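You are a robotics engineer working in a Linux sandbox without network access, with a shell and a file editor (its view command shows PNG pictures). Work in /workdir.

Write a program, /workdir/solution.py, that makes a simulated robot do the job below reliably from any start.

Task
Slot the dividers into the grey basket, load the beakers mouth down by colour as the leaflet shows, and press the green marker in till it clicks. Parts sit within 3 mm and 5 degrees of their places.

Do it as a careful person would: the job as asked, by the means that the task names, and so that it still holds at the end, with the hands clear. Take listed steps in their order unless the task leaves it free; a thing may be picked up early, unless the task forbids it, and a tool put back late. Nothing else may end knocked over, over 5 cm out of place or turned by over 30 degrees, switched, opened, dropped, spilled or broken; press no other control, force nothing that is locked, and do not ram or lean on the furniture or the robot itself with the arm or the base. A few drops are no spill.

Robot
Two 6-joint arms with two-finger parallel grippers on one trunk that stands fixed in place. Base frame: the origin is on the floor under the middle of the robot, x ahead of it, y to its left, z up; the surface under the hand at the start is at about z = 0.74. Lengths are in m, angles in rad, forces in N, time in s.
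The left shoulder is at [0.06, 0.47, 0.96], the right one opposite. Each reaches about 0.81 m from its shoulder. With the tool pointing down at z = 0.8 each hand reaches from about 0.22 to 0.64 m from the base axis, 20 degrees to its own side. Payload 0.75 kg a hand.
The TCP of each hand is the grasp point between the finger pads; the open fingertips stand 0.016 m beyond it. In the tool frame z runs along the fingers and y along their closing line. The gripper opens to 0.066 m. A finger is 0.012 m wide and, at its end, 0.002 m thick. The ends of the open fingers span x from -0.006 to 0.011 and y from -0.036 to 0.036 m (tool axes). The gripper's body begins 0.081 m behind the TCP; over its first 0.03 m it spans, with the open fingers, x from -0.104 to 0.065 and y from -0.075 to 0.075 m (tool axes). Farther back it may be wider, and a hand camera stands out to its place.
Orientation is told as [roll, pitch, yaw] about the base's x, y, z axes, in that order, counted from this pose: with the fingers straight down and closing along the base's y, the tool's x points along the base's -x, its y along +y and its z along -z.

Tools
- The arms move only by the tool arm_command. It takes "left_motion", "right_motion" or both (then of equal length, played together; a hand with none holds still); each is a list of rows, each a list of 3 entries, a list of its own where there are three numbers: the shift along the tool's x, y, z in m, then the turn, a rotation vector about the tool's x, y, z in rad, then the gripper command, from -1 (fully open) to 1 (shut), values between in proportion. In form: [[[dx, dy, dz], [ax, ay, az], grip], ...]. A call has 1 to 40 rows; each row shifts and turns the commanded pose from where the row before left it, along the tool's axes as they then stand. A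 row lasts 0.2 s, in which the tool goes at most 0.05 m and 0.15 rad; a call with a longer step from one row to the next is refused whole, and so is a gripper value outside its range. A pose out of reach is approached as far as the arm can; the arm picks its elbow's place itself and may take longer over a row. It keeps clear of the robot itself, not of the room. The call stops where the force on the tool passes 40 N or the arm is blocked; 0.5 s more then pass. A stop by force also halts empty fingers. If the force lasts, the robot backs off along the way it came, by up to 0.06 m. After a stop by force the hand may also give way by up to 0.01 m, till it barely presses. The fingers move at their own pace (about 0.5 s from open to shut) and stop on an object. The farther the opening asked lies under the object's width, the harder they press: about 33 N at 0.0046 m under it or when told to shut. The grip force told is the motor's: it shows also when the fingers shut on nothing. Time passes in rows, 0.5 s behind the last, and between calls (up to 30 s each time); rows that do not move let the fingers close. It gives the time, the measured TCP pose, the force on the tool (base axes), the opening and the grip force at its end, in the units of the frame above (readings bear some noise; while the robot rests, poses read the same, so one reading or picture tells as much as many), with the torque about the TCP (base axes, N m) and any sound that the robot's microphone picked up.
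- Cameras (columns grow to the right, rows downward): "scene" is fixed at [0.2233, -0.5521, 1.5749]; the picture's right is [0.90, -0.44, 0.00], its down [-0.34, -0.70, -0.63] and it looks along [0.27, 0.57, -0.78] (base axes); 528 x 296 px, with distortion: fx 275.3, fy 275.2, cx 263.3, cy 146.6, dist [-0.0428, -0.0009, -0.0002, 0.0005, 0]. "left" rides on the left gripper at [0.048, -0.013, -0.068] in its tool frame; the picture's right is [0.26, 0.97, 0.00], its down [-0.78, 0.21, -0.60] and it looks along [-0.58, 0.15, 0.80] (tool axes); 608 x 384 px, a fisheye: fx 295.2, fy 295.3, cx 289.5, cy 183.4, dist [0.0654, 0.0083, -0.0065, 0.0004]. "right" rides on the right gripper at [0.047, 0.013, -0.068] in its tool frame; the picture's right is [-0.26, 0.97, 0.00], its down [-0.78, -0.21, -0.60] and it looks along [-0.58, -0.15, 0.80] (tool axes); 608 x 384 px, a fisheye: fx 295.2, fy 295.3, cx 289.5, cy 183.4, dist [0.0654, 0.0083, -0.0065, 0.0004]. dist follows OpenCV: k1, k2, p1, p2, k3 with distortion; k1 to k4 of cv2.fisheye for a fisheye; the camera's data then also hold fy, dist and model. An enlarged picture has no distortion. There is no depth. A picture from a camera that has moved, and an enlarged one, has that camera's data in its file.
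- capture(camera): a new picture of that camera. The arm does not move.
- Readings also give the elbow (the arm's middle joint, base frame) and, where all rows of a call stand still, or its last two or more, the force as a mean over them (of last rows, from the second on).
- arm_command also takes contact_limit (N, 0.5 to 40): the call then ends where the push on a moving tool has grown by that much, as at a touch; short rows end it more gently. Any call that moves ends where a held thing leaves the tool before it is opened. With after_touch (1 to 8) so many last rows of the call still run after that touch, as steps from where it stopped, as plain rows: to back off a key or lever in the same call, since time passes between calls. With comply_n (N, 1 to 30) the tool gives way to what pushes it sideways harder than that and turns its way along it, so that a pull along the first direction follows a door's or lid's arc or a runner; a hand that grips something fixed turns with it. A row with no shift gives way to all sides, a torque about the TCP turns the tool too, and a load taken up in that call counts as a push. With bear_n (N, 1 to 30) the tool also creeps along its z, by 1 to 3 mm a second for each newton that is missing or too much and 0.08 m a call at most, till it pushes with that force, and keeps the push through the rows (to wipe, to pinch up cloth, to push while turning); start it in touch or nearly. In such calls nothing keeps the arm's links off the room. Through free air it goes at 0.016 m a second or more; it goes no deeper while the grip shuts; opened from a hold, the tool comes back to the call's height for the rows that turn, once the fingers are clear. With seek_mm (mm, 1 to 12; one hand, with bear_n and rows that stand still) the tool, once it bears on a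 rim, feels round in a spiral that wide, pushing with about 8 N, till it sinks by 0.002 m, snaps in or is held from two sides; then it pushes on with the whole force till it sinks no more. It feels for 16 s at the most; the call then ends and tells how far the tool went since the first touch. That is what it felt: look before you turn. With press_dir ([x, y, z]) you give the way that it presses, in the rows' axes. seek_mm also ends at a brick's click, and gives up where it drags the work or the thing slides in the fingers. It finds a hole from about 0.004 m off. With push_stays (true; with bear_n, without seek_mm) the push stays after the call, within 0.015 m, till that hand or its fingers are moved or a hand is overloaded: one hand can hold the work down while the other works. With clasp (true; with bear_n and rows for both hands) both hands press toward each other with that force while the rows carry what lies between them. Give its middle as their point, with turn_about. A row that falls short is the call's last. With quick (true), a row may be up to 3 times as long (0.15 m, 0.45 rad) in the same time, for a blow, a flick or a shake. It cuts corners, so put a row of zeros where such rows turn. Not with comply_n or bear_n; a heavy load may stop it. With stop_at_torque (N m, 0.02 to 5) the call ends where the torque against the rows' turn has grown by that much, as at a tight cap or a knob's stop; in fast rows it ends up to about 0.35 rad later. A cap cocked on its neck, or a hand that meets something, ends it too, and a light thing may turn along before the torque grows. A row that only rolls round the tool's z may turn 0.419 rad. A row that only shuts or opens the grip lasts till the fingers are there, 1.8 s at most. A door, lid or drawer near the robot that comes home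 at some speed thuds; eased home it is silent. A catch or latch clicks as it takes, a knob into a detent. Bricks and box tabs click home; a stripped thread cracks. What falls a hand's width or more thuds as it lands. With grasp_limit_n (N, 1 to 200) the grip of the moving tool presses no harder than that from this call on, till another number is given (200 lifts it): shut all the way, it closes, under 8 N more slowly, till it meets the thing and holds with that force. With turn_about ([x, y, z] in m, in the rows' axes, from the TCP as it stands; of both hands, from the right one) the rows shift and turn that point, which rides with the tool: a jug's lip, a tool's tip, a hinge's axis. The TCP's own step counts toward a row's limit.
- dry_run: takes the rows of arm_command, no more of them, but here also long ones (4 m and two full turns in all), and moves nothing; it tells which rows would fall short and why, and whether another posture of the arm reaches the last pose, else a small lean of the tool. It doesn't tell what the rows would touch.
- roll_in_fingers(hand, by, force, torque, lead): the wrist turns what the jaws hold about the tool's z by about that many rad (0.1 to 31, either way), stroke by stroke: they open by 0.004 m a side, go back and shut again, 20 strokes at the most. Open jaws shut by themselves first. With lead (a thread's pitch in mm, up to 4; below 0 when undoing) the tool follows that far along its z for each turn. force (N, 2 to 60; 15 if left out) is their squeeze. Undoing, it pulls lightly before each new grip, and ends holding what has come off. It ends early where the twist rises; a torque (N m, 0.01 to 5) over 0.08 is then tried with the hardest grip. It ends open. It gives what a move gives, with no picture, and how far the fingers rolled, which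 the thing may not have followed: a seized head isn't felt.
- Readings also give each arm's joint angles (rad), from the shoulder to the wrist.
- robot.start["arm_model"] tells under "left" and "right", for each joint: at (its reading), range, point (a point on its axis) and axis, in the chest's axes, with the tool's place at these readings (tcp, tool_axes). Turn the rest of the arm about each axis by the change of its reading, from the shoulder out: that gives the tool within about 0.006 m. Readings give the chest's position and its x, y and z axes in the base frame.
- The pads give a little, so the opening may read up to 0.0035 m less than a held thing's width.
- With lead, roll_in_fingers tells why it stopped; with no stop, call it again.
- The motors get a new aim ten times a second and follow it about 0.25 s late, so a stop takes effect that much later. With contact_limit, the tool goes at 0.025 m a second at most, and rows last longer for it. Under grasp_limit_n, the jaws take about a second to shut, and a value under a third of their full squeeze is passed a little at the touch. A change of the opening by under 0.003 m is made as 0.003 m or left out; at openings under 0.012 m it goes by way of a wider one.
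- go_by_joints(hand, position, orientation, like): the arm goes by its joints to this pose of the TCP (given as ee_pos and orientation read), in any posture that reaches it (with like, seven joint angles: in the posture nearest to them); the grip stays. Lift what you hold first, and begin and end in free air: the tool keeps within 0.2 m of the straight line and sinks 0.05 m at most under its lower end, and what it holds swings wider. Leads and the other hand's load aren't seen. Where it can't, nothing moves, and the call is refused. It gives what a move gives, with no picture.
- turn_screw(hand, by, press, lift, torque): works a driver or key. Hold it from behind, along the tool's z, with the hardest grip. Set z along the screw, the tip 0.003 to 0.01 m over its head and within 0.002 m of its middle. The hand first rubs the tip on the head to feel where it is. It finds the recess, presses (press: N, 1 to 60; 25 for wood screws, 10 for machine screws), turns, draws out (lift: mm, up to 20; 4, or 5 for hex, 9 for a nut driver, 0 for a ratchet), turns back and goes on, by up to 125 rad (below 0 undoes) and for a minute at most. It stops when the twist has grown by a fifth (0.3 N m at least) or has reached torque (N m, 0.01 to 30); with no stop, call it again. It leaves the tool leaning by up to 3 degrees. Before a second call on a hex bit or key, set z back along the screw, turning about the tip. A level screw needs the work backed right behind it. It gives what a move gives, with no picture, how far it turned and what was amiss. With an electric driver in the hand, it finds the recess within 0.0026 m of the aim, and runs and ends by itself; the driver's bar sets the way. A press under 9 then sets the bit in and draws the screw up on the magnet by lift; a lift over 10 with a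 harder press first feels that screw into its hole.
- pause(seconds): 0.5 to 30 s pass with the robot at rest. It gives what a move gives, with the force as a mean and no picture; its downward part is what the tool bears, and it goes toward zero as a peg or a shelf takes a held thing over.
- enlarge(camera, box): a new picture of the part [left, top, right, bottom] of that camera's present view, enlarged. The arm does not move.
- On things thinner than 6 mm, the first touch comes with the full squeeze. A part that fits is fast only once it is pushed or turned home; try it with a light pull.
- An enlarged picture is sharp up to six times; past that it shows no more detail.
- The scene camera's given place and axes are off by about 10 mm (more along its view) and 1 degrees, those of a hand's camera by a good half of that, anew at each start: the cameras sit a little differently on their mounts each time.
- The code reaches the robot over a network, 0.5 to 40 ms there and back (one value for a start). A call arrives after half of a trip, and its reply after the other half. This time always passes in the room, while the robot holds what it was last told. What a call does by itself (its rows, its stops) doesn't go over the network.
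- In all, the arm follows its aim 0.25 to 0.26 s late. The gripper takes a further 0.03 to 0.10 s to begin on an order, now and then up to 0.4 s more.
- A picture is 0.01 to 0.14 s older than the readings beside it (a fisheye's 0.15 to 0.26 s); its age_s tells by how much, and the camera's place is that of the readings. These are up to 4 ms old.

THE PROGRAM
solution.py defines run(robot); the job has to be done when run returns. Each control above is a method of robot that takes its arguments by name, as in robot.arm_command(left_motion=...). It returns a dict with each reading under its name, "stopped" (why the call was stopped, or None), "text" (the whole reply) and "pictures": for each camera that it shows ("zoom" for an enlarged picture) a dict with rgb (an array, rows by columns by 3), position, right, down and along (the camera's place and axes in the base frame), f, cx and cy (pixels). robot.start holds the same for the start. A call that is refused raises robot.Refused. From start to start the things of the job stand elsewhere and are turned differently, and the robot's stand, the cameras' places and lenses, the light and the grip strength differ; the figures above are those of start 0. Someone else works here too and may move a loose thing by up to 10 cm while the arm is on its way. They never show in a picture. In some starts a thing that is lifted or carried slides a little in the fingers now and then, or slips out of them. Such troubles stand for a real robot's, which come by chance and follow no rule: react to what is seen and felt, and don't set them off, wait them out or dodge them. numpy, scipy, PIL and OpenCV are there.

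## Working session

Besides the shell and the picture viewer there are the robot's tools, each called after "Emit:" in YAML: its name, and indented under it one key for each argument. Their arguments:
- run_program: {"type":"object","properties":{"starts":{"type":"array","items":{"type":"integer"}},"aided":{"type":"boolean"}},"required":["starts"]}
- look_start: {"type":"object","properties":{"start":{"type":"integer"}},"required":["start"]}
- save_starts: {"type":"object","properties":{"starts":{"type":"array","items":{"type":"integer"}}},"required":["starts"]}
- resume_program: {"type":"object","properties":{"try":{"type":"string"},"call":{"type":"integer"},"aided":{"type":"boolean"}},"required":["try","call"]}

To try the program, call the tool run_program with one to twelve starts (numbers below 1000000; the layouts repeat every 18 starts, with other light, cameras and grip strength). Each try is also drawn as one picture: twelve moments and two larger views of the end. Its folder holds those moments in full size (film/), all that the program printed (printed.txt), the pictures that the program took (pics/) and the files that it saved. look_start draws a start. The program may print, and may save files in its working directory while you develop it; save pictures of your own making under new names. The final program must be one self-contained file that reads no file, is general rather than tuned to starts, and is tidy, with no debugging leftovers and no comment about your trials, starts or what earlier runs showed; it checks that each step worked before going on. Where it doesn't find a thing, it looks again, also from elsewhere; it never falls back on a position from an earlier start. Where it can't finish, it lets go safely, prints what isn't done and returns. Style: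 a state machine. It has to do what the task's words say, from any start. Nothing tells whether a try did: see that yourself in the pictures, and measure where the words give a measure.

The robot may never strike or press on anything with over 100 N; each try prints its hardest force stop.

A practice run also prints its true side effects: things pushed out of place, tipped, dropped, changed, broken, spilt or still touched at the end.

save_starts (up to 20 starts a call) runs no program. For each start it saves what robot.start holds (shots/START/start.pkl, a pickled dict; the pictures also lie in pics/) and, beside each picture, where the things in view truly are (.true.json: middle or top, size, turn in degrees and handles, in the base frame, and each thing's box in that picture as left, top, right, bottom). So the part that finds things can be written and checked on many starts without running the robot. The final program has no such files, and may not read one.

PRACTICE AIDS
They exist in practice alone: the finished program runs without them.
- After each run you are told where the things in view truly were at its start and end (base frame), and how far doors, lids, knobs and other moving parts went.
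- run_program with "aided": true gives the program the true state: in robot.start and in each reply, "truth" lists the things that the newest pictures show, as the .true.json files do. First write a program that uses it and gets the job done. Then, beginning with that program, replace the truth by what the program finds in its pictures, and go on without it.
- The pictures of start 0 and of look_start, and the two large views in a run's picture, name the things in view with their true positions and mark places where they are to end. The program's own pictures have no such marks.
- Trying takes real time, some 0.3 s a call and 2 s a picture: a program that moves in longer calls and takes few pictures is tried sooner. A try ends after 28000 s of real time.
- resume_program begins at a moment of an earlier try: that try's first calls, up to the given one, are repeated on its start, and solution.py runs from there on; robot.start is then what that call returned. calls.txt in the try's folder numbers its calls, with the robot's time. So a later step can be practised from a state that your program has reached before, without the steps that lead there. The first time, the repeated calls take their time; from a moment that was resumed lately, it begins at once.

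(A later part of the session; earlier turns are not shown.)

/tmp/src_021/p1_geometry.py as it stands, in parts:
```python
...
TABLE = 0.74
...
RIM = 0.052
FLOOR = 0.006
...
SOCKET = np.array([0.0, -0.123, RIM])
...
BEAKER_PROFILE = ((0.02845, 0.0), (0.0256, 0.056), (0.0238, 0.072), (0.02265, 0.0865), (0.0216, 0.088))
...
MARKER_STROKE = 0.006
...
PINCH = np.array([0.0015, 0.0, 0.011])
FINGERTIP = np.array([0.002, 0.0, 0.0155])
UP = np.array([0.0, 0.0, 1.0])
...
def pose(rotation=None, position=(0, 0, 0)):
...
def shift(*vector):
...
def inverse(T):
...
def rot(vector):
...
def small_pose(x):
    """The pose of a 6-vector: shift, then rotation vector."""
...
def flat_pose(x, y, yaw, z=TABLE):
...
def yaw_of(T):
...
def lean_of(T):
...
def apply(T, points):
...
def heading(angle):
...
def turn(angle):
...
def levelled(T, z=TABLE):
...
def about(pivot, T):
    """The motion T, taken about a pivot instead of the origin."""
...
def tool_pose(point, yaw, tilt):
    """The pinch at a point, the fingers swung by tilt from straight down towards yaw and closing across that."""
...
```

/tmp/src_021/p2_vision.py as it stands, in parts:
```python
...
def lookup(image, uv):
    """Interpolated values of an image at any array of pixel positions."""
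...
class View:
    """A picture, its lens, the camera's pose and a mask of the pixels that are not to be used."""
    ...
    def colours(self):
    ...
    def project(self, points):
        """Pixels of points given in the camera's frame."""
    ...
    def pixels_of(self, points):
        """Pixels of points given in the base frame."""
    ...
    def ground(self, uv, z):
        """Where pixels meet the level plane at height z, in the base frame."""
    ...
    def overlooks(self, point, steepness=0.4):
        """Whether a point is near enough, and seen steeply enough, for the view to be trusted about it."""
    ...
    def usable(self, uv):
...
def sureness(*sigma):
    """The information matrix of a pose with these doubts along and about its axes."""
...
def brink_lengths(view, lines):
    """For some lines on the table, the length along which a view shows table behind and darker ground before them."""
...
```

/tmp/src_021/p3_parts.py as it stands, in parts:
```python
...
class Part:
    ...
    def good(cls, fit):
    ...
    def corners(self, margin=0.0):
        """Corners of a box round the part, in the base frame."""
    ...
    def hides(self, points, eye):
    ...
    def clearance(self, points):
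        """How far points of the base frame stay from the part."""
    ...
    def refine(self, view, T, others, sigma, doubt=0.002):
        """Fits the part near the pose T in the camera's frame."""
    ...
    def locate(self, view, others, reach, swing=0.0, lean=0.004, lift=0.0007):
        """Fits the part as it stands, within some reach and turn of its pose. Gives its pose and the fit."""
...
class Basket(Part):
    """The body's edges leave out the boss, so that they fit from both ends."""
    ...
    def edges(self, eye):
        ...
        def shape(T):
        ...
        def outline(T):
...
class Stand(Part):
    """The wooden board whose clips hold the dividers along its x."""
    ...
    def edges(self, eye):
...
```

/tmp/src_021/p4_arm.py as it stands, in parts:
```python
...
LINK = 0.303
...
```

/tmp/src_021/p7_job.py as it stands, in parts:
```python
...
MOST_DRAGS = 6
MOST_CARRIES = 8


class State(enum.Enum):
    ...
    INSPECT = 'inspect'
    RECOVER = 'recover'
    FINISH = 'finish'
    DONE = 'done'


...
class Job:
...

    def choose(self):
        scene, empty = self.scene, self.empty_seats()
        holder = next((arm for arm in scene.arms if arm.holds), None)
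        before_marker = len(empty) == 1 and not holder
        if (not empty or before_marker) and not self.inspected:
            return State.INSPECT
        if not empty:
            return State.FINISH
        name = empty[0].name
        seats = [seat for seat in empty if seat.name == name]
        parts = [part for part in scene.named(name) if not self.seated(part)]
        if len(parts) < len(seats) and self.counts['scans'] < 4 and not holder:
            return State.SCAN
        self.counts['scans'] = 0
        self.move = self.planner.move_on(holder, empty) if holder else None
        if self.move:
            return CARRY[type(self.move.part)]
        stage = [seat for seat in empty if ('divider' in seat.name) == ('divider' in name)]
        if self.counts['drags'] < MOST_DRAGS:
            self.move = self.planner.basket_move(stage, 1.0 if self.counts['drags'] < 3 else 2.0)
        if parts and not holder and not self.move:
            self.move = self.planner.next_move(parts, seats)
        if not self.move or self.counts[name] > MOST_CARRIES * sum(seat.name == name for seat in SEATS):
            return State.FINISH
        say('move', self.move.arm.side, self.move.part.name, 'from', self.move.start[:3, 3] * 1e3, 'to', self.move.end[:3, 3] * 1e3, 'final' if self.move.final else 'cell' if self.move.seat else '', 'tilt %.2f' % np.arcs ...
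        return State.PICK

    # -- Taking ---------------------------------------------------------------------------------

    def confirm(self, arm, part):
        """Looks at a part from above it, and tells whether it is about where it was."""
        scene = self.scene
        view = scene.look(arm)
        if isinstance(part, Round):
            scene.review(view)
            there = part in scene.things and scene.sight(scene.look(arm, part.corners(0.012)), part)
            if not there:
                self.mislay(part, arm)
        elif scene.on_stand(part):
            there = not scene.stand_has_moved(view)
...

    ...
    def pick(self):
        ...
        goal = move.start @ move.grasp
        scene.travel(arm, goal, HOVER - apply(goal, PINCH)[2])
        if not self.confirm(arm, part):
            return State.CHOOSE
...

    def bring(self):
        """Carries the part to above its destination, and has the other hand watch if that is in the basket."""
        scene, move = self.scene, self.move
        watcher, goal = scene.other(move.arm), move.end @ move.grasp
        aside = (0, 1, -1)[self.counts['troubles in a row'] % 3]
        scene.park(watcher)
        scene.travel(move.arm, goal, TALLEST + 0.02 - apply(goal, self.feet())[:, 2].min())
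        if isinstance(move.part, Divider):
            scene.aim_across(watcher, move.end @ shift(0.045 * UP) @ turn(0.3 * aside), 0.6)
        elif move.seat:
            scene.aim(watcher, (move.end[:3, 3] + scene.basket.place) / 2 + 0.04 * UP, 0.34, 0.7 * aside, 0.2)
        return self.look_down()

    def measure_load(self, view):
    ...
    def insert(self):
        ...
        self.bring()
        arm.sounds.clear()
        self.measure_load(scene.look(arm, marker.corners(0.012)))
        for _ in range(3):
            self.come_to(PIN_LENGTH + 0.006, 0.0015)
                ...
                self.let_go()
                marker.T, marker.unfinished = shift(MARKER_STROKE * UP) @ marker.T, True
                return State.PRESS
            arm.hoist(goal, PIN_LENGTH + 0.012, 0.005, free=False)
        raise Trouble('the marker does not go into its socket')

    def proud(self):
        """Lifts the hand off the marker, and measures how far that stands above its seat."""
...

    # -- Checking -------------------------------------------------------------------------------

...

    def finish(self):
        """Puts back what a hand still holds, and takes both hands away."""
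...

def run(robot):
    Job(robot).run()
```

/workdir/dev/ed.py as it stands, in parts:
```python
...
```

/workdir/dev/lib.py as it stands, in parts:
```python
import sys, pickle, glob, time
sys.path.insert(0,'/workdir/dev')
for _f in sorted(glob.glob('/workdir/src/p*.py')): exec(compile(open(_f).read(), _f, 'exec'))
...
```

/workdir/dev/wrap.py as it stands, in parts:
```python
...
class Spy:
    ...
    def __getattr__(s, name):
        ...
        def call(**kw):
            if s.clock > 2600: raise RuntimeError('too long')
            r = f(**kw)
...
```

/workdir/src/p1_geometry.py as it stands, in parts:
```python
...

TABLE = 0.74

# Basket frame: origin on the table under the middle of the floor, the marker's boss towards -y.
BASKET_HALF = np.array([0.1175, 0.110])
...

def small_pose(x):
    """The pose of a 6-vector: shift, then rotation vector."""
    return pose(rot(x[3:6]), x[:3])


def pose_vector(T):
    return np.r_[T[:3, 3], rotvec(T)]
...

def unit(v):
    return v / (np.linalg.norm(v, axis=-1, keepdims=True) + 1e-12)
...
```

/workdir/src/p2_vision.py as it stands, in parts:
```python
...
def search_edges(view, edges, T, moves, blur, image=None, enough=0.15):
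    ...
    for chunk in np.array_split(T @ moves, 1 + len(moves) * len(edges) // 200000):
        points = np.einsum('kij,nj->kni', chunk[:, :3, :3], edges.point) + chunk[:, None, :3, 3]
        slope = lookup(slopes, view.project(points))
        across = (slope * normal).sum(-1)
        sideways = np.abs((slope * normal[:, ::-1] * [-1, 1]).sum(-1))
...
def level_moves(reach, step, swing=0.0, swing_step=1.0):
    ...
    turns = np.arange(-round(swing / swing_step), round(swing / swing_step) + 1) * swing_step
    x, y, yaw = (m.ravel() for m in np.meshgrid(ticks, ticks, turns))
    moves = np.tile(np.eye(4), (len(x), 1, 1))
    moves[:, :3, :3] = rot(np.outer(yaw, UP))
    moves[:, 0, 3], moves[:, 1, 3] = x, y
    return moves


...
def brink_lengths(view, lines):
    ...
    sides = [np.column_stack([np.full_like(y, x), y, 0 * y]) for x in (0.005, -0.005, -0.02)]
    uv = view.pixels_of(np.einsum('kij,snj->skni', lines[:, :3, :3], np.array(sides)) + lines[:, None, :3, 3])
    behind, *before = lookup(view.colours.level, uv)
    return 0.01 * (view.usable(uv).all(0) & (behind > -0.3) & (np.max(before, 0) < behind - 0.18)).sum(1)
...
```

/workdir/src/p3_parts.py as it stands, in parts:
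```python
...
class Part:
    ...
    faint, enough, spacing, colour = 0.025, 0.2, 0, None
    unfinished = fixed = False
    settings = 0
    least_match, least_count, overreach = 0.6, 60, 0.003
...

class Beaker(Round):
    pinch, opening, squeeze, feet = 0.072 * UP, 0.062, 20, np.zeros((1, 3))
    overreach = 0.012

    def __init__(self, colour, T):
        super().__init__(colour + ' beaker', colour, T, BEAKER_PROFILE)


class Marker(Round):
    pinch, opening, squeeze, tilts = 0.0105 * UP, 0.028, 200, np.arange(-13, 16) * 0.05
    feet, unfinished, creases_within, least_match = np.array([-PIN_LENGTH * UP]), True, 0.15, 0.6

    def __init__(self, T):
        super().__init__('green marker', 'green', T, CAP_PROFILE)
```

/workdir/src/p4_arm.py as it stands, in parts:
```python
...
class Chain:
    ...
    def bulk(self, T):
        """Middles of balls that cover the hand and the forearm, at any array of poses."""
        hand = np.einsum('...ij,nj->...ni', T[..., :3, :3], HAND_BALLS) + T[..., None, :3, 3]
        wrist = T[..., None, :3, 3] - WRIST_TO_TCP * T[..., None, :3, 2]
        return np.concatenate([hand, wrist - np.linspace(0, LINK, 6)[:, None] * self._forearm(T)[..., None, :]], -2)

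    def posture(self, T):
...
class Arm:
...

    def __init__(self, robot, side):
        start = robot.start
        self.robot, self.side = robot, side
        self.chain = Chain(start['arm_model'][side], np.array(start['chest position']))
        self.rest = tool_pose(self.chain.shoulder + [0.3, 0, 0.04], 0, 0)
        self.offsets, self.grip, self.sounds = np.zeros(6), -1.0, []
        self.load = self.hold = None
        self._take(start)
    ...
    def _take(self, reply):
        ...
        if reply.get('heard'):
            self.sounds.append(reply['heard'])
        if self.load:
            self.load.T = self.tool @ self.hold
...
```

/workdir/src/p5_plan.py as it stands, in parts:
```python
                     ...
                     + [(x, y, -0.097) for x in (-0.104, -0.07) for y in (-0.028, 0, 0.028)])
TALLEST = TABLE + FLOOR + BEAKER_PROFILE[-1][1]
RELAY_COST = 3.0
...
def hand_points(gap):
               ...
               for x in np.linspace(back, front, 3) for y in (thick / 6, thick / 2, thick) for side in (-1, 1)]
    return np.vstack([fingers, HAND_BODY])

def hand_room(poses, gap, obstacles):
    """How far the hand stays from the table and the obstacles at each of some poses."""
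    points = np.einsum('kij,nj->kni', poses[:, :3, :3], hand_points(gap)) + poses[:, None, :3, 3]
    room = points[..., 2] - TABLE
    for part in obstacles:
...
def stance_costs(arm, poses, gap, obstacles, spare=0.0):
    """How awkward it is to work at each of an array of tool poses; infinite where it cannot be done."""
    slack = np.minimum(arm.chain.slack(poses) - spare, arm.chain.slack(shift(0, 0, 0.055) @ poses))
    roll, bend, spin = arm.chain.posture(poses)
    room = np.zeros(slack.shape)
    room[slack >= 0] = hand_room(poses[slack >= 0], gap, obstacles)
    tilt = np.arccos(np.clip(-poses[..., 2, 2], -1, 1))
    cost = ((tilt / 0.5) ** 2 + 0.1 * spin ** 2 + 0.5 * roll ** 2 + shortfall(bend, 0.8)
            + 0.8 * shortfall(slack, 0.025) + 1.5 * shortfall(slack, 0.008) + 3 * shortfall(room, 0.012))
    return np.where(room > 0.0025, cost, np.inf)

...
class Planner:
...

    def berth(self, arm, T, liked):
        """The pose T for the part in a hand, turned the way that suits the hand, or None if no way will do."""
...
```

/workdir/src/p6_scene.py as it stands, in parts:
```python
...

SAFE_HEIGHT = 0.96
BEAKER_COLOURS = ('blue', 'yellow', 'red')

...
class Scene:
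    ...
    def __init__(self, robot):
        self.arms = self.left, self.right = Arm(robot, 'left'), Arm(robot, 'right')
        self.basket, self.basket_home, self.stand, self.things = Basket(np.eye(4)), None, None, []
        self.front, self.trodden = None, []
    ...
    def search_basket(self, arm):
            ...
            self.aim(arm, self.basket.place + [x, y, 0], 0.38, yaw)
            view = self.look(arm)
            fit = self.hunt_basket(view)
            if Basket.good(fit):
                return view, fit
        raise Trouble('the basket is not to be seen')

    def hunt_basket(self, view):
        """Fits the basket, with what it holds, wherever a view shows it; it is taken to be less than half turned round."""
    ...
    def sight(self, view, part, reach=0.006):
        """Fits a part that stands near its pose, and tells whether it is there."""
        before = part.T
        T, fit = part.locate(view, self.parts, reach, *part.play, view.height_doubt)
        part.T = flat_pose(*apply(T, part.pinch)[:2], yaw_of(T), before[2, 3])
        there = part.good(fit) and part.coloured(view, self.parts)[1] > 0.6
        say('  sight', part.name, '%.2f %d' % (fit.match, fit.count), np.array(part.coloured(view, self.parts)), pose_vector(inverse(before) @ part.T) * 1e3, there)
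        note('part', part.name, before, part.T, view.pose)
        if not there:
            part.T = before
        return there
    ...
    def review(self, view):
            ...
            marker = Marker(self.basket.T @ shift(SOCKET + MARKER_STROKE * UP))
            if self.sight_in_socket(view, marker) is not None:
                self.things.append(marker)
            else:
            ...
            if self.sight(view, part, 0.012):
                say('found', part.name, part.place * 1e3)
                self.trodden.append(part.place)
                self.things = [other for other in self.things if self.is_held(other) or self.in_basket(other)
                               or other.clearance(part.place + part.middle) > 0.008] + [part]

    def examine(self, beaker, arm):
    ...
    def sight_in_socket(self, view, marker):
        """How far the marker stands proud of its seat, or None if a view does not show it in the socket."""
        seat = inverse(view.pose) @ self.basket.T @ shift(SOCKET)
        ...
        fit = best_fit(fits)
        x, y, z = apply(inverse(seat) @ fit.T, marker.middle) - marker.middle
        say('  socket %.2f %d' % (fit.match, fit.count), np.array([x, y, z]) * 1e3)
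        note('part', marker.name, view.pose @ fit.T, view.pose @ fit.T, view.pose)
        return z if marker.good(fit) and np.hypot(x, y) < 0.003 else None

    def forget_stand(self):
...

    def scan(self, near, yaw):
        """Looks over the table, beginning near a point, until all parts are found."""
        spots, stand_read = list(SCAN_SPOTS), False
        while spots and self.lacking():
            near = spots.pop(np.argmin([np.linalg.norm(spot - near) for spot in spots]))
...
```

```bash
cd /workdir && cat > /tmp/e1.py <<'EOF'
import sys; sys.path.insert(0,'/workdir/dev')
from ed import sub
# geometry helpers
sub('p1', '''def unit(v):''', '''def apply_each(poses, points):
    """Some points as placed by each of an array of poses."""
    return np.einsum('...ij,nj->...ni', poses[..., :3, :3], points) + poses[..., None, :3, 3]


def unit(v):''')
sub('p1', '''def small_pose(x):
    """The pose of a 6-vector: shift, then rotation vector."""
    return pose(rot(x[3:6]), x[:3])
''', '''def small_pose(x):
    """The pose of a 6-vector (shift, then rotation vector), or the poses of an array of them."""
    T = np.tile(np.eye(4), np.shape(x)[:-1] + (1, 1))
    T[..., :3, :3], T[..., :3, 3] = rot(x[..., 3:]), x[..., :3]
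    return T
''')
sub('p2', '''        points = np.einsum('kij,nj->kni', chunk[:, :3, :3], edges.point) + chunk[:, None, :3, 3]
        slope = lookup(slopes, view.project(points))
''', '''        slope = lookup(slopes, view.project(apply_each(chunk, edges.point)))
''')
sub('p2', '''    uv = view.pixels_of(np.einsum('kij,snj->skni', lines[:, :3, :3], np.array(sides)) + lines[:, None, :3, 3])
''', '''    uv = view.pixels_of(np.array([apply_each(lines, side) for side in sides]))
''')
sub('p2', '''    x, y, yaw = (m.ravel() for m in np.meshgrid(ticks, ticks, turns))
    moves = np.tile(np.eye(4), (len(x), 1, 1))
    moves[:, :3, :3] = rot(np.outer(yaw, UP))
    moves[:, 0, 3], moves[:, 1, 3] = x, y
    return moves
''', '''    return small_pose(np.array([(x, y, 0, 0, 0, yaw) for y, x, yaw in itertools.product(ticks, ticks, turns)]))
''')
sub('p4', '''        hand = np.einsum('...ij,nj->...ni', T[..., :3, :3], HAND_BALLS) + T[..., None, :3, 3]
        wrist = T[..., None, :3, 3] - WRIST_TO_TCP * T[..., None, :3, 2]
        return np.concatenate([hand, wrist - np.linspace(0, LINK, 6)[:, None] * self._forearm(T)[..., None, :]], -2)
''', '''        forearm = apply_each(T, [-WRIST_TO_TCP * UP]) - np.linspace(0, LINK, 6)[:, None] * self._forearm(T)[..., None, :]
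        return np.concatenate([apply_each(T, HAND_BALLS), forearm], -2)
''')
sub('p4', '''            self.sounds.append(reply['heard'])
''', '''            self.sounds += reply['heard'].split(', ')
''')
sub('p4', '''    def __init__(self, robot, side):
        start = robot.start
        self.robot, self.side = robot, side
''', '''    def __init__(self, robot, side, sounds):
        start = robot.start
        self.robot, self.side, self.sounds = robot, side, sounds
''')
sub('p4', '''        self.offsets, self.grip, self.sounds = np.zeros(6), -1.0, []
''', '''        self.offsets, self.grip = np.zeros(6), -1.0
''')
sub('p6', '''        self.arms = self.left, self.right = Arm(robot, 'left'), Arm(robot, 'right')
''', '''        self.sounds = []
        self.arms = self.left, self.right = [Arm(robot, side, self.sounds) for side in ('left', 'right')]
''')
sub('p6', '''SAFE_HEIGHT = 0.96
''', '')
sub('p1', '''TABLE = 0.74
''', '''TABLE = 0.74
SAFE_HEIGHT = 0.96
''')

# toppled beakers: looks
sub('p3', '''    unfinished = fixed = False
''', '''    unfinished = fixed = toppled = False
''')
sub('p3', '''class Beaker(Round):
    pinch, opening, squeeze, feet = 0.072 * UP, 0.062, 20, np.zeros((1, 3))
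    overreach = 0.012

    def __init__(self, colour, T):
        super().__init__(colour + ' beaker', colour, T, BEAKER_PROFILE)
''', '''class Beaker(Round):
    """A beaker stands mouth down, unless it has fallen."""

    pinch, opening, squeeze, feet = 0.072 * UP, 0.062, 20, np.zeros((1, 3))
    overreach = 0.012
    rings = np.vstack([radius * heading(np.arange(12) * np.pi / 6) + z * UP for radius, z in BEAKER_PROFILE[:4]])
    on_its_side = shift(0.0262 * UP) @ pose(rot([0, -1.622, 0])) @ shift(-0.044 * UP)

    def __init__(self, colour, T):
        super().__init__(colour + ' beaker', colour, T, BEAKER_PROFILE)

    toppled = property(lambda self: lean_of(self.T) > 0.12)

    def stray_patch(self, view, others):
        """The pixels of the largest patch of the beaker's colour that none of the others accounts for, or None."""
        mask = np.uint8(view.colours.mask(self.colour) & (view.blocked == 0))
        for other in others:
            if other.name == self.name:
                mask[cv2.dilate(view.outline(apply(inverse(view.pose) @ other.T, self.rings)), np.ones((7, 7))) > 0] = 0
        count, labels = cv2.connectedComponents(cv2.morphologyEx(mask, cv2.MORPH_OPEN, np.ones((5, 5))))
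        best, largest = None, self.width ** 2 / 3
        for label in range(1, count):
            uv = np.argwhere(labels == label)[:, ::-1]
            spot = view.ground(uv.mean(0), TABLE + RIM / 2)
            area = len(uv) * (np.linalg.norm(spot - view.pose[:3, 3]) / view.focal[0]) ** 2
            if view.overlooks(spot) and area > largest:
                best, largest = uv, area
        return best

    def misfits(self, view, patch, poses, others):
        """At each of some poses, the share of a patch that the beaker misses plus that of the beaker which lacks colour."""
        into, eye = np.linalg.inv(poses), view.pose[:3, 3]
        behind = apply_each(into, apply(view.pose, view.rays(patch[::1 + len(patch) // 80])))
        covered = self.hides(behind.reshape(-1, 3), np.repeat(apply_each(into, [eye])[:, 0], behind.shape[1], 0))
        points = apply_each(poses, self.rings * [0.93, 0.93, 0.96] + 0.002 * UP).reshape(-1, 3)
        uv = view.pixels_of(points)
        bare = view.usable(uv) & (lookup(np.float32(view.colours.mask(self.colour)), uv) < 0.5)
        for other in others:
            bare[bare] = ~other.hides(apply(inverse(other.T), points[bare]), apply(inverse(other.T), eye))
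        return (~covered).reshape(len(poses), -1).mean(1) + bare.reshape(len(poses), -1).mean(1)

    def locate_fallen(self, sights, others):
        """Fits the beaker, however it lies, to patches in several views. Gives its pose and the share of edges matched."""
        rays = [unit(view.rays(patch).mean(0)) @ view.pose[:3, :3].T for view, patch in sights]
        across = np.eye(3) - np.einsum('ki,kj->kij', rays, rays)
        centre = np.linalg.solve(across.sum(0), sum(A @ view.pose[:3, 3] for A, (view, _) in zip(across, sights)))
        near = [other for other in others if other.clearance(centre) < 0.15]
        random, poses = np.random.default_rng(0), shift(centre - self.middle)[None]
        for way, angle in ((0.008, 2), (0.007, 0.3), (0.004, 0.15), (0.002, 0.08), (0.001, 0.04)):
            steps = random.normal(size=(1500, 6)) * [way, way, way, angle, angle, 0]
            poses = np.resize(poses, (len(steps), 4, 4)) @ about(self.middle, small_pose(steps))
            poses = poses[np.argsort(sum(self.misfits(view, patch, poses, near) for view, patch in sights))[:40]]
        say('  misfit', [self.misfits(view, patch, poses[:1], near)[0] for view, patch in sights])
        results = []
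        for T in poses[0], poses[0] @ about(self.middle, pose(rot([np.pi, 0, 0]))):
            fits = []
            for doubt, (view, _) in itertools.product((0.005, 0.002), sights):
                prior = sureness(0.008, 0.008, 0.008, 0.15, 0.15, 0.01) + sum(fit.information for fit in fits[-2:]) / 9
                fits.append(self.refine(view, inverse(view.pose) @ T, others, prior, doubt))
                T = view.pose @ fits[-1].T
            results.append((T, np.mean([fit.match for fit in fits[-len(sights):]])))
        say('  fallen', [(round(match, 2), round(lean_of(T), 2)) for T, match in results])
        return max(results, key=lambda result: result[1])
''')

# scene
sub('p6', '''        before = part.T
        T, fit = part.locate(view, self.parts, reach, *part.play, view.height_doubt)
        part.T = flat_pose(*apply(T, part.pinch)[:2], yaw_of(T), before[2, 3])
''', '''        before = part.T
        if part.toppled:
            fit = part.refine(view, inverse(view.pose) @ before, self.parts, [0.002] * 3 + [0.02, 0.02, 0.005], reach)
            part.T = view.pose @ fit.T
        else:
            T, fit = part.locate(view, self.parts, reach, *part.play, view.height_doubt)
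            part.T = flat_pose(*apply(T, part.pinch)[:2], yaw_of(T), before[2, 3])
''')
sub('p6', '''        """Fits a part that stands near its pose, and tells whether it is there."""''', '''        """Fits a part that rests near its pose, and tells whether it is there."""''')
sub('p6', '''            if self.sight_in_socket(view, marker) is not None:
''', '''            if self.sight_in_socket(view, marker) is not None:
''')
sub('p6', '''        """How far the marker stands proud of its seat, or None if a view does not show it in the socket."""''',
 '''        """How far the marker's middle is from its seat, in the basket's axes, or None if a view does not show it there."""''')
sub('p6', '''        x, y, z = apply(inverse(seat) @ fit.T, marker.middle) - marker.middle
        say('  socket %.2f %d' % (fit.match, fit.count), np.array([x, y, z]) * 1e3)
''', '''        offset = apply(inverse(seat) @ fit.T, marker.middle) - marker.middle
        say('  socket %.2f %d' % (fit.match, fit.count), offset * 1e3)
''')
sub('p6', '''        return z if marker.good(fit) and np.hypot(x, y) < 0.003 else None
''', '''        return offset if marker.good(fit) and np.hypot(*offset[:2]) < 0.004 else None
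''')
sub('p6', '''    def scan(self, near, yaw):
        """Looks over the table, beginning near a point, until all parts are found."""
        spots, stand_read = list(SCAN_SPOTS), False
''', '''    def study_stray(self, view, colour):
        """If a view shows a stray patch of a colour, looks at it from three sides and takes in the beaker that fits it."""
        beaker, sights = Beaker(colour, np.eye(4)), []
        patch = beaker.stray_patch(view, self.parts)
        if patch is None:
            return
        near = view.ground(patch.mean(0), TABLE + RIM / 2)
        arm = self.nearer_arm(near)
        self.park(self.other(arm))
        for yaw in (1.1, 0, -1.1):
            self.aim(arm, near, 0.28, yaw)
            view = self.look(arm)
            patch = beaker.stray_patch(view, self.parts)
            if patch is not None and np.linalg.norm(view.ground(patch.mean(0), near[2]) - near) < 0.08:
                sights.append((view, patch))
        if len(sights) < 2:
            return
        beaker.T, match = beaker.locate_fallen(sights, self.parts)
        say('stray', colour, '%.2f lean %.2f' % (match, lean_of(beaker.T)), apply(beaker.T, beaker.middle) * 1e3)
        for view, _ in sights: note('part', beaker.name, beaker.T, beaker.T, view.pose, view.q)
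        if not beaker.toppled:
            beaker.T = levelled(beaker.T, TABLE + FLOOR * self.over_basket(beaker.place))
        if match > 0.6 and (beaker.toppled or self.sight(sights[1][0], beaker)):
            self.take_in(beaker)

    def scan(self, near, yaw):
        """Looks over the table, beginning near a point, until all parts are found. Later scans also heed fallen beakers."""
        spots, stand_read, again = list(SCAN_SPOTS), False, bool(self.trodden)
        if again:
            spots.append(near)
''')
sub('p6', '''            view = self.look(arm)
            self.review(view)
            if self.lacks_dividers() and not stand_read:
''', '''            view = self.look(arm)
            for colour in BEAKER_COLOURS:
                if again and colour + ' beaker' in self.lacking():
                    self.study_stray(view, colour)
            self.review(view)
            if self.lacks_dividers() and not stand_read:
''')
sub('p6', '''                say('found', part.name, part.place * 1e3)
                self.trodden.append(part.place)
                self.things = [other for other in self.things if self.is_held(other) or self.in_basket(other)
                               or other.clearance(part.place + part.middle) > 0.008] + [part]
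''', '''                self.take_in(part)

    def take_in(self, part):
        """Notes a part that has been found; what was thought to be in its place is not."""
        say('found', part.name, part.place * 1e3)
        self.trodden.append(part.place)
        self.things = [other for other in self.things if self.is_held(other) or self.in_basket(other)
                       or other.clearance(apply(part.T, part.middle)) > 0.008] + [part]
''')

# planning
sub('p5', '''TALLEST = ''', '''WRIST = np.vstack([0.048 * heading(np.arange(8) * np.pi / 4) + z * UP for z in (-0.125, -0.16, -0.195)])
TALLEST = ''')
sub('p5', '''    return np.vstack([fingers, HAND_BODY])''', '''    return np.vstack([fingers, HAND_BODY, WRIST])''')
sub('p5', '''    points = np.einsum('kij,nj->kni', poses[:, :3, :3], hand_points(gap)) + poses[:, None, :3, 3]
''', '''    points = apply_each(poses, hand_points(gap))
''')
sub('p5', '''    slack = np.minimum(arm.chain.slack(poses) - spare, arm.chain.slack(shift(0, 0, 0.055) @ poses))
    roll, bend, spin = arm.chain.posture(poses)
    room = np.zeros(slack.shape)
    room[slack >= 0] = hand_room(poses[slack >= 0], gap, obstacles)
    tilt = np.arccos(np.clip(-poses[..., 2, 2], -1, 1))
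''', '''    slack = np.minimum(arm.chain.slack(poses) - spare, arm.chain.slack(shift(0, 0, 0.055) @ poses))
    aloft = poses.copy()
    aloft[..., 2, 3] = SAFE_HEIGHT
    roll, bend, spin = arm.chain.posture(poses)
    tilt = np.arccos(np.clip(-poses[..., 2, 2], -1, 1))
    possible, room = (slack >= 0) & (tilt < 1.02) & (arm.chain.posture(aloft)[1] < 2.15), np.zeros(slack.shape)
    room[possible] = hand_room(poses[possible], gap, obstacles)
''')
sub('p5', '''    def berth(self, arm, T, liked):''', '''    def slant_stances(self, arm, beaker, T):
        """Ways to hold a beaker at a pose, at any angle to its axis, from which the open hand can rise past it."""
        grasps = [tool_pose(beaker.pinch, 0, tilt) @ shift(0.004 * UP) for tilt in np.arange(-19, 20) * 0.1]
        passed = [Beaker(beaker.colour, shift(-depth * UP) @ T) for depth in (0, 0.015, 0.03, 0.045)]
        return Stances(arm, beaker, T, self.scene.parts + passed, grasps)

    def righting_move(self, beaker):
        """The first carry of the easiest way to stand a fallen beaker up; it may have to be laid another way round first."""
        arms, spots = self.scene.arms, [T for T, cell in self.stops(beaker, 6) if not cell]
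        stands = [self.slant_stances(arm, beaker, T) for arm in arms for T in spots]

        def cheapest(takes, puts):
            ways = [(take.cost_to(put), take, put) for take in takes for put in puts if take.arm is put.arm]
            return min(ways, key=lambda way: way[0], default=(np.inf, None, None))

        takes = [self.slant_stances(arm, beaker, beaker.T) for arm in arms]
        ways = [cheapest(takes, stands)]
        for spot, angle in itertools.product(spots[:3], np.arange(12) * np.pi / 6) if ways[0][0] > 12 else ():
            laid = [self.slant_stances(arm, beaker, spot @ turn(angle) @ beaker.on_its_side) for arm in arms]
            cost, take, put = cheapest(takes, laid)
            ways.append((cost + RELAY_COST + cheapest(laid, stands)[0], take, put))
        cost, take, put = min(ways, key=lambda way: way[0])
        say('righting %.1f direct %.1f' % (cost, ways[0][0]))
        return take.move_to(put, None, False) if np.isfinite(cost) else None

    def press_move(self, marker):
        """The easiest stance over the marker in its socket, by preference one that lets the camera see the cap's side."""
        ways = [self.stances(arm, marker, self.scene.basket.T @ SEATS[-1].T) for arm in self.scene.arms]
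        for way in ways:
            way.cost += marker.tilts < -0.01
        best = min(ways, key=lambda way: way.cost.min())
        return best.move_to(best, SEATS[-1], True) if np.isfinite(best.cost.min()) else None

    def berth(self, arm, T, liked):''')

# job
sub('p7', '''    RECOVER = 'recover'
''', '''    RECOVER = 'recover'
    PUT_BACK = 'put_back'
''')
s=open('/workdir/src/p7_job.py').read()
a=s.index('    def choose(self):'); b=s.index('    # -- Taking')
s=s[:a]+'''    def choose(self):
        scene, empty = self.scene, self.empty_seats()
        holder = next((arm for arm in scene.arms if arm.holds), None)
        before_marker = len(empty) == 1 and not holder
        if (not empty or before_marker) and not self.inspected:
            return State.INSPECT
        if not empty:
            return State.FINISH
        name = empty[0].name
        seats = [seat for seat in empty if seat.name == name]
        parts = [part for part in scene.named(name) if not self.seated(part)]
        if len(parts) < len(seats) and self.counts['scans'] < 4 and not holder:
            return State.SCAN
        self.counts['scans'] = 0
        if holder:
            self.move = self.planner.move_on(holder, empty)
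            if self.move:
                return CARRY[type(self.move.part)]
        elif any(isinstance(part, Marker) and scene.in_basket(part) for part in parts):
            self.move = self.planner.press_move(parts[0])
            if self.move:
                return State.PRESS if self.counts['presses'] < MOST_PRESSES else State.FINISH
            parts = []
        self.move = self.next_move(empty, seats, [] if holder else parts)
        if not self.move or self.counts[self.move.part.name] > MOST_CARRIES * len(scene.named(self.move.part.name) or [1]):
            return State.PUT_BACK if holder else State.FINISH
        say('move', self.move.arm.side, self.move.part.name, 'from', self.move.start[:3, 3] * 1e3, 'to', self.move.end[:3, 3] * 1e3, 'final' if self.move.final else 'cell' if self.move.seat else '', 'tilt %.2f' % np.arcsin(self.move.grasp[0, 2]))
        return State.PICK

    def next_move(self, empty, seats, parts):
        """Stands a fallen beaker up, or brings the basket into reach, or else takes one of some parts towards its seats."""
        planner, standing = self.planner, [part for part in parts if not part.toppled]
        move = next(filter(None, (planner.righting_move(part) for part in self.scene.things if part.toppled and parts)), None)
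        if not move and self.counts['drags'] < MOST_DRAGS:
            stage = [seat for seat in empty if ('divider' in seat.name) == ('divider' in seats[0].name)]
            move = planner.basket_move(stage, 1.0 if self.counts['drags'] < 3 else 2.0)
        return move or (planner.next_move(standing, seats) if standing else None)

'''+s[b:]
a=s.index('    def proud(self):'); b=s.index('    # -- Checking')
s=s[:a]+'''    def sight_cap(self):
        """Lifts the hand off the marker, and measures how far that is from its seat."""
        scene, arm, marker = self.scene, self.move.arm, self.move.part
        arm.hoist(arm.tool, self.move.end[2, 3] + 0.046 - apply(arm.tool, FINGERTIP)[2], 0.006, free=False)
        arm.set_gap(marker.opening)
        offset = scene.sight_in_socket(self.look_down(), marker)
        return scene.sight_in_socket(self.side_view(), marker) if offset is None else offset

    def bear_on_cap(self, offset, most):
        """Sets the shut fingertips on the middle of the cap and presses ever harder, up to some force or to a click."""
        scene, arm, marker = self.scene, self.move.arm, self.move.part
        stance = self.move.end @ self.move.grasp
        tip = FINGERTIP - [np.clip(0.04 * stance[2, 0], -0.004, 0.004), 0, 0]
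        goal = aim = shift(apply(scene.basket.T, SOCKET + offset + marker.height * UP) - apply(stance, tip)) @ stance
        scene.sounds.clear()
        arm.set_gap(0)
        arm.line(arm.above(goal, arm.tool[2, 3] - goal[2, 3]))
        arm.hoist(goal, 0.005, 0.005)
        arm.settle(arm.above(goal, 0.005), [tip], 0.0006)
        arm.lower(goal, tip, 0.003, most=0.004)
        for force in range(6, most + 1, 4):
            drift = arm.miss(goal, tip)[:3]
            if 'snap' in scene.sounds or np.hypot(*drift[:2]) > 0.005:
                break
            aim = shift(0.5 * drift * [1, 1, 0]) @ aim
            arm.push(shift(-(drift[2] + 0.001) * UP) @ aim, force, tip)
            say('  push', force, arm.miss(goal, tip) * 1e3, arm.reply[arm.side + '_ft_force'])
        arm.relax()

    def press(self):
        """Presses the marker in till it clicks, and looks that it stays down."""
        scene, arm, marker = self.scene, self.move.arm, self.move.part
        scene.park(scene.other(arm))
        scene.travel(arm, self.move.end @ self.move.grasp, 0.04)
        self.post_watcher()
        while True:
            offset = self.sight_cap()
            if 'snap' in scene.sounds and (offset is None or offset[2] < 0.75 * MARKER_STROKE):
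                marker.T, marker.unfinished, marker.fixed = scene.basket.T @ shift(SOCKET), False, True
                say('placed', marker.name, [0], offset)
                return State.CHOOSE
            self.counts['presses'] += 1
            if offset is None or self.counts['presses'] > MOST_PRESSES:
                scene.things.remove(marker)
                raise Trouble('the marker has not clicked')
            self.bear_on_cap(offset, min(18 + 4 * self.counts['presses'], 34))

'''+s[b:]
a=s.index('    def finish(self):'); b=s.index('def run(robot):')
s=s[:a]+'''    def put_back(self):
        """Sets what a hand holds down where it was taken."""
        scene = self.scene
        for arm in [arm for arm in scene.arms if arm.holds]:
            part, goal = arm.load, arm.load.origin @ inverse(arm.hold)
            scene.park(scene.other(arm))
            scene.travel(arm, goal, 0.03)
            arm.settle(arm.above(goal, 0.03), apply(arm.hold, part.feet))
            arm.lower(arm.above(goal, 0))
            arm.relax()
            arm.set_gap(part.opening)
            part.T = part.origin
            scene.rise(arm)
        return State.CHOOSE

    def finish(self):
        """Empties the hands and takes them away."""
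        self.put_back()
        for arm in self.scene.arms:
            self.scene.park(arm)
        return State.DONE


'''+s[b:]
open('/workdir/src/p7_job.py','w').write(s)
sub('p7', '''MOST_CARRIES = 8
''', '''MOST_CARRIES = 8
MOST_PRESSES = 8
''')
sub('p7', '''        watcher, goal = scene.other(move.arm), move.end @ move.grasp
        aside = (0, 1, -1)[self.counts['troubles in a row'] % 3]
        scene.park(watcher)
        scene.travel(move.arm, goal, TALLEST + 0.02 - apply(goal, self.feet())[:, 2].min())
        if isinstance(move.part, Divider):
            scene.aim_across(watcher, move.end @ shift(0.045 * UP) @ turn(0.3 * aside), 0.6)
        elif move.seat:
            scene.aim(watcher, (move.end[:3, 3] + scene.basket.place) / 2 + 0.04 * UP, 0.34, 0.7 * aside, 0.2)
        return self.look_down()
''', '''        goal = move.end @ move.grasp
        scene.park(scene.other(move.arm))
        scene.travel(move.arm, goal, TALLEST + 0.02 - move.end[2, 3] - move.part.feet[:, 2].min())
        self.post_watcher()
        return self.look_down()
''')
sub('p7', '''    def bring(self):
        """Carries the part to above its destination, and has the other hand watch if that is in the basket."""
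''', '''    def post_watcher(self):
        """Has the other hand watch a seat from the side; after trouble, from elsewhere."""
        scene, move = self.scene, self.move
        watcher, aside = scene.other(move.arm), (0, 1, -1)[self.counts['troubles in a row'] % 3]
        if isinstance(move.part, Divider):
            scene.aim_across(watcher, move.end @ shift(0.045 * UP) @ turn(0.3 * aside), 0.6)
        elif move.seat:
            scene.aim(watcher, (move.end[:3, 3] + scene.basket.place) / 2 + 0.04 * UP, 0.34, 0.7 * aside, 0.2)

    def bring(self):
        """Carries the part to above its destination."""
''')
sub('p7', '''        arm.sounds.clear()
        self.measure_load(scene.look(arm, marker.corners(0.012)))
''', '''        scene.sounds.clear()
        self.measure_load(scene.look(arm, marker.corners(0.012)))
''')
sub('p7', '''                marker.T, marker.unfinished = shift(MARKER_STROKE * UP) @ marker.T, True
                return State.PRESS
''', '''                marker.T, marker.unfinished = shift(MARKER_STROKE * UP) @ marker.T, True
                arm.hoist(arm.tool, 0.03, 0.006, free=False)
                self.move = self.planner.press_move(marker)
                return State.PRESS if self.move else State.CHOOSE
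''')
sub('p7', '''            there = part in scene.things and scene.sight(scene.look(arm, part.corners(0.012)), part)
''', '''            there = part in scene.things and (scene.sight(scene.look(arm, part.corners(0.012)), part) or part.toppled)
''')
sub('p7', '''        scene.travel(arm, goal, HOVER - apply(goal, PINCH)[2])
''', '''        scene.travel(arm, goal, 0.06 if part.toppled else HOVER - apply(goal, PINCH)[2])
''')
EOF
python3 /tmp/e1.py && grep -n "self.parts)\|\.sounds" src/p7_job.py | head; sed -n 1,40p dev/t_plan.py
```

```text
351:        scene.sounds.clear()
385:        scene.sounds.clear()
393:            if 'snap' in scene.sounds or np.hypot(*drift[:2]) > 0.005:
408:            if 'snap' in scene.sounds and (offset is None or offset[2] < 0.75 * MARKER_STROKE):
from lib import *
from lay import truth_of
class A:
    holds=False
    def __init__(s,st,side): s.side=side; s.chain=Chain(st['arm_model'][side],np.array(st['chest position']))
class Sc(Scene):
    def __init__(s): s.stand=None; s.things=[]
    def is_held(s,p): return False
lines = np.array([flat_pose(x, 0, yaw) for x in np.arange(0.1, 0.4, 0.004) for yaw in np.arange(-20, 21) * 0.01])
for s in (map(int,sys.argv[1:]) if len(sys.argv)>1 else range(18)):
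    st=pickle.load(open(f'/workdir/shots/{s}/start.pkl','rb')); sc=Sc(); sc.arms=sc.left,sc.right=A(st,'left'),A(st,'right'); t0=time.time()
    for t in truth_of(s):
        n=t['name']
        if 'basket' in n: sc.basket=p=Basket(true_basket(t))
        elif n.endswith('divider'): p=Divider(n.split()[1],flat_pose(*t['centre'][:2],np.radians(t['yaw']),TABLE+0.006))
        elif n.endswith('beaker'): p=Beaker(n.split()[0],flat_pose(*t['centre'][:2],0))
        elif n=='green marker': p=Marker(flat_pose(*t['centre'][:2],0,TABLE+0.014))
        else: continue
        if p is not getattr(sc,'basket',None): sc.things.append(p)
    v=View(st['pictures']['scene']); L=brink_lengths(v,lines); sc.front=lines[L.argmax()]; sc.trodden=[p.place for p in sc.things if isinstance(p,Round)]
    ins=np.min([sc.inset(p.corners()).min() for p in sc.parts if not isinstance(p,Beaker)])
    sc.basket_home=sc.basket.T.copy(); pl=Planner(sc); todo=list(SEATS); done=set(); out=['F%.0f/%.0f/%.2f/%.0f'%(sc.front[0,3]*1e3,np.degrees(yaw_of(sc.front)),L.max(),ins*1e3)]; phase=None
    while todo and len(out)<40:
        name=todo[0].name; kind='divider' in name
        if kind!=phase:
            phase=kind; seats=[x for x in todo if ('divider' in x.name)==kind]; a=pl.strains(sc.basket.T[None],seats)[0]; m=pl.basket_move(seats,1.0)
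            if m:
                D=m.end@inverse(sc.basket.T)
                for p in [p for p in sc.parts if sc.in_basket(p)]: p.T=D@p.T
                sc.basket.T=m.end; out.append('[%.1f>%.1f %s %.0fmm %.0fd]'%(a,pl.strains(m.end[None],seats)[0],m.arm.side[0],1e3*np.linalg.norm(m.end[:3,3]-sc.basket_home[:3,3]),np.degrees(wrap(yaw_of(m.end)-yaw_of(sc.basket_home)))))
            else: out.append('[%.1f]'%a)
        parts=[p for p in sc.parts if p.name==name and p not in done]
        if not parts: out.append('unseen'); todo=[x for x in todo if x.name!=name]; continue
        m=pl.next_move(parts,[x for x in todo if x.name==name])
        if not m: out.append('FAIL-'+name[:3]); todo=[x for x in todo if x.name!=name]; continue
        out.append('%s%s%d%s'%('' if m.final else '^' if m.seat else '~',m.arm.side[0].upper(),round(np.degrees(np.arcsin(m.grasp[0,2]))),'' if lean_of(m.start)<0.01 else '(lean%.0f)'%np.degrees(lean_of(m.start))))
        m.part.T=m.end; m.part.handled=True
        if m.final: todo.remove(m.seat); done.add(m.part)
    print(s,' '.join(out),'%.0fs'%(time.time()-t0))
```

```bash
cd /workdir/dev && cat > t_f.py <<'EOF'
from lib import *
for run,t0,t1 in (('021_start52',525,700),('021_start53',690,900)):
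    log=load(run); V=[e for e in log if e[0]=='view' and t0<e[4]['clock']<t1]
    tr=[e[2] for e in log if e[0]=='note' and e[1]=='truth']
    print([ (x['centre'],x['yaw'],x['tilt']) for x in tr[-1] if 'beaker' in x['name'] and x['tilt']<170])
    sights=[]; b=Beaker('blue',np.eye(4))
    for e in V:
        v=view_of(e); others=[Basket(T) if n=='basket' else Stand(T) if n=='stand' else make(n,T) for n,T in e[4]['parts']]
        p=b.stray_patch(v,others)
        print(e[4]['clock'],e[1],None if p is None else (len(p),v.ground(p.mean(0),0.766)),end='; ')
        if p is not None and len(sights)<3 and all(np.linalg.norm(v.pose[:3,3]-w.pose[:3,3])>0.1 for w,_ in sights): sights.append((v,p)); O=others
    t=time.time(); T,m=b.locate_fallen(sights,O); print('\n',m,apply(T,b.middle),T[:3,2],time.time()-t)
EOF
V=1 python3 t_f.py 2>&1 | cut -c1-900
cat > t_r.py <<'EOF'
from lib import *
from lay import truth_of
src=open('t_plan.py').read(); exec(src[src.index('class A'):src.index('for s in (map')])
rng=np.random.default_rng(1)
for s in map(int,sys.argv[1:]):
    st=pickle.load(open(f'/workdir/shots/{s}/start.pkl','rb')); sc=Sc(); sc.arms=sc.left,sc.right=A(st,'left'),A(st,'right'); t0=time.time()
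    for t in truth_of(s):
        n=t['name']
        if 'basket' in n: sc.basket=Basket(true_basket(t))
        elif n.endswith('beaker'): sc.things.append(Beaker(n.split()[0],flat_pose(*t['centre'][:2],0)))
        elif n=='green marker': sc.things.append(Marker(flat_pose(*t['centre'][:2],0,TABLE+0.014)))
    v=View(st['pictures']['scene']); L=brink_lengths(v,lines); sc.front=lines[L.argmax()]; sc.trodden=[p.place for p in sc.things]
    pl=Planner(sc); out=[]
    for b in [p for p in sc.things if isinstance(p,Beaker)]:
        T0=b.T; yaw=rng.uniform(-np.pi,np.pi); b.T=T0@turn(yaw)@b.on_its_side; o='%.0f/%.0f:'%(100*min(np.linalg.norm((T0[:3,3]-a.chain.shoulder)[:2]) for a in sc.arms),np.degrees(yaw))
        for k in range(3):
            m=pl.righting_move(b)
            if not m: o+='FAIL'; break
            tl=[np.degrees(np.arccos(-(T@m.grasp)[2,2])) for T in (m.start,m.end)]
            o+='%s%.0f>%.0f'%(m.arm.side[0],*tl); b.T=m.end
            if not b.toppled: break
        out.append(o); b.T=T0
    print(s,' '.join(out),'%.0fs'%(time.time()-t0))
EOF
timeout 550 python3 t_r.py 0 1 2 3
```

```text
[([0.457, 0.044, 0.766], -89.0, 0), ([0.396, -0.273, 0.766], -52.0, 86)]
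531.8 right (2527, array([ 0.4 , -0.28,  0.77])); 535.6 right None; 538.9 right None; 542.1 right (2938, array([ 0.4 , -0.28,  0.77])); 549.9 left None; 553.2 left None; 556.5 left None; 560.1 left None; 563.8 left None; 567.2 left None; 574.2 right (2654, array([ 0.4 , -0.28,  0.77])); 577.7 right (2418, array([ 0.4 , -0.26,  0.77])); 580.9 right None; 584.2 right None; 593.6 left (652, array([ 0.39, -0.27,  0.77])); 596.7 left None; 600.1 left None; 603.6 left None; 607.2 left None; 610.9 left None; 617.5 right (2714, array([ 0.4 , -0.28,  0.77])); 621.3 right (506, array([ 0.41, -0.31,  0.77])); 624.6 right (2049, array([ 0.4 , -0.3 ,  0.77])); 632.2 right (3309, array([ 0.4 , -0.31,  0.77])); 633.5 right (17777, array([ 0.4 , -0.31,  0.77])); 638.5 right (2481, array([ 0.4 , -0.28,  0.77])); 642.2 right None; 645.5 right None; 648.8 right (2928, array([ 0.4 , -0.28,  0.77])); 656.6 l
  fallen [(np.float64(0.33), np.float64(1.36)), (np.float64(0.56), np.float64(1.63))]

 0.5638616557734205 [ 0.4  -0.27  0.77] [-0.03  1.   -0.06] 1.271061658859253
[([0.392, 0.024, 0.766], -3.0, 0), ([0.365, -0.176, 0.766], 31.0, 86)]
691.9 left None; 693.0 left (891, array([ 0.41, -0.19,  0.77])); 700.5 right (1538, array([ 0.38, -0.18,  0.77])); 703.7 right None; 707.0 right None; 710.3 right (3226, array([ 0.37, -0.18,  0.77])); 718.0 left None; 721.3 left (2057, array([ 0.37, -0.18,  0.77])); 724.5 left None; 728.2 left None; 731.8 left None; 735.3 left None; 742.2 right (2186, array([ 0.37, -0.17,  0.77])); 745.5 right (2537, array([ 0.37, -0.18,  0.77])); 748.6 right None; 751.9 right (2797, array([ 0.36, -0.17,  0.77])); 761.3 left (2234, array([ 0.37, -0.17,  0.77])); 764.6 left None; 767.8 left None; 771.2 left None; 774.9 left None; 778.5 left None; 785.1 right (3266, array([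 0.37, -0.17,  0.77])); 788.7 right None; 791.9 right None; 795.0 right (2649, array([ 0.37, -0.18,  0.77])); 804.8 left None; 808.0 left None; 811.4 left None; 814.6 left None; 818.3 left None; 821.7 left None; 830.5 right (2130, array(
  fallen [(np.float64(0.79), np.float64(1.64)), (np.float64(0.41), np.float64(1.54))]

 0.7890454955672347 [ 0.37 -0.17  0.77] [-0.73  0.68 -0.06] 1.3398935794830322
0 41/4:r36>57 44/162:r11>1r41>52 56/-128:r4>4r41>52 34/162:r13>7r41>52 43/-68:r1>1r41>52 62/-28:r36>57 29/118:r47>46 48/-33:r16>16r47>46 57/18:r1>1r47>46 15s
1 43/-170:r7>7r36>57 51/91:r7>7r36>57 68/14:r27>24r47>46 41/-61:r7>7r36>57 52/104:r47>46 63/-71:r19>16l41>52 34/-17:r7>7r36>57 56/-132:r16>16l36>57 60/-35:r19>16l36>57 15s
2 41/-107:r36>57 46/-86:r7>7r47>46 62/90:r37>57 37/-79:r7>7r47>46 43/-5:r4>4r47>46 62/173:r19>16r47>46 30/166:r7>7r47>46 50/81:r4>4l47>46 54/15:r4>4r47>46 15s
3 42/-80:r36>57 48/-122:FAIL 51/169:r4>4l36>57 35/6:r1>1l47>46 43/-138:r1>1l36>57 61/44:FAIL 28/100:r47>46 50/41:r15>10l36>57 56/150:r4>4l36>57 16s
```

```bash
cd /workdir && sed -i 's/s.clock > 2600/s.clock > 3300/' dev/wrap.py && cat > dev/x6.py <<'EOF'


# test harness: lets the first beaker of each colour fall, to practise standing it up again
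_set_down = Job.set_down
_dropped = set()
def _dropping_set_down(self):
    scene, arm, part = self.scene, self.move.arm, self.move.part
    if part.colour in _dropped:
        return _set_down(self)
    _dropped.add(part.colour)
    rng = np.random.default_rng(int(abs(part.place[0]) * 1e5))
    if part.colour == 'yellow' and self.move.seat:
        scene.travel(arm, self.move.end @ self.move.grasp, 0.11)
        arm.line(shift(0.022 * heading(np.array(rng.uniform(0, 6.3)))) @ arm.tool)
    else:
        arm.hoist(arm.tool, 0.025)
        for _ in range(50):
            goal = about(apply(arm.tool, PINCH), pose(rot(0.62 * heading(np.array(rng.uniform(0, 6.3)))))) @ arm.tool
            if arm.chain.slack(goal) > 0 and hand_room(goal[None], 0.06, [p for p in scene.parts if p is not part])[0] > 0.005:
                arm.line(goal); break
    say('TROUBLE', 'test drop')
    arm.grip = -1.0
    try:
        arm._send(arm._rows(np.eye(4)) * 3)
    except Slipped:
        pass
    arm.wait(1.0); arm.load = None
    self.last_seen = part.place; scene.things.remove(part)
    return State.RECOVER
Job.set_down = _dropping_set_down
EOF
./build.sh dev dev/x6.py && python3 -c "import ast;ast.parse(open('/workdir/solution.py').read())" && cat build.sh
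```

```text
2840 solution.py
#!/bin/bash
# build.sh            -> final program;  build.sh dev [extra.py] -> with logging (and another run())
cd /workdir
if [ "$1" = dev ]; then cat src/p*.py $2 dev/wrap.py > solution.py
else cat src/p*.py | grep -v -E '^\s*(say|note)\(' > solution.py; fi
python3 -m py_compile solution.py && rm -rf __pycache__ && wc -l solution.py
```

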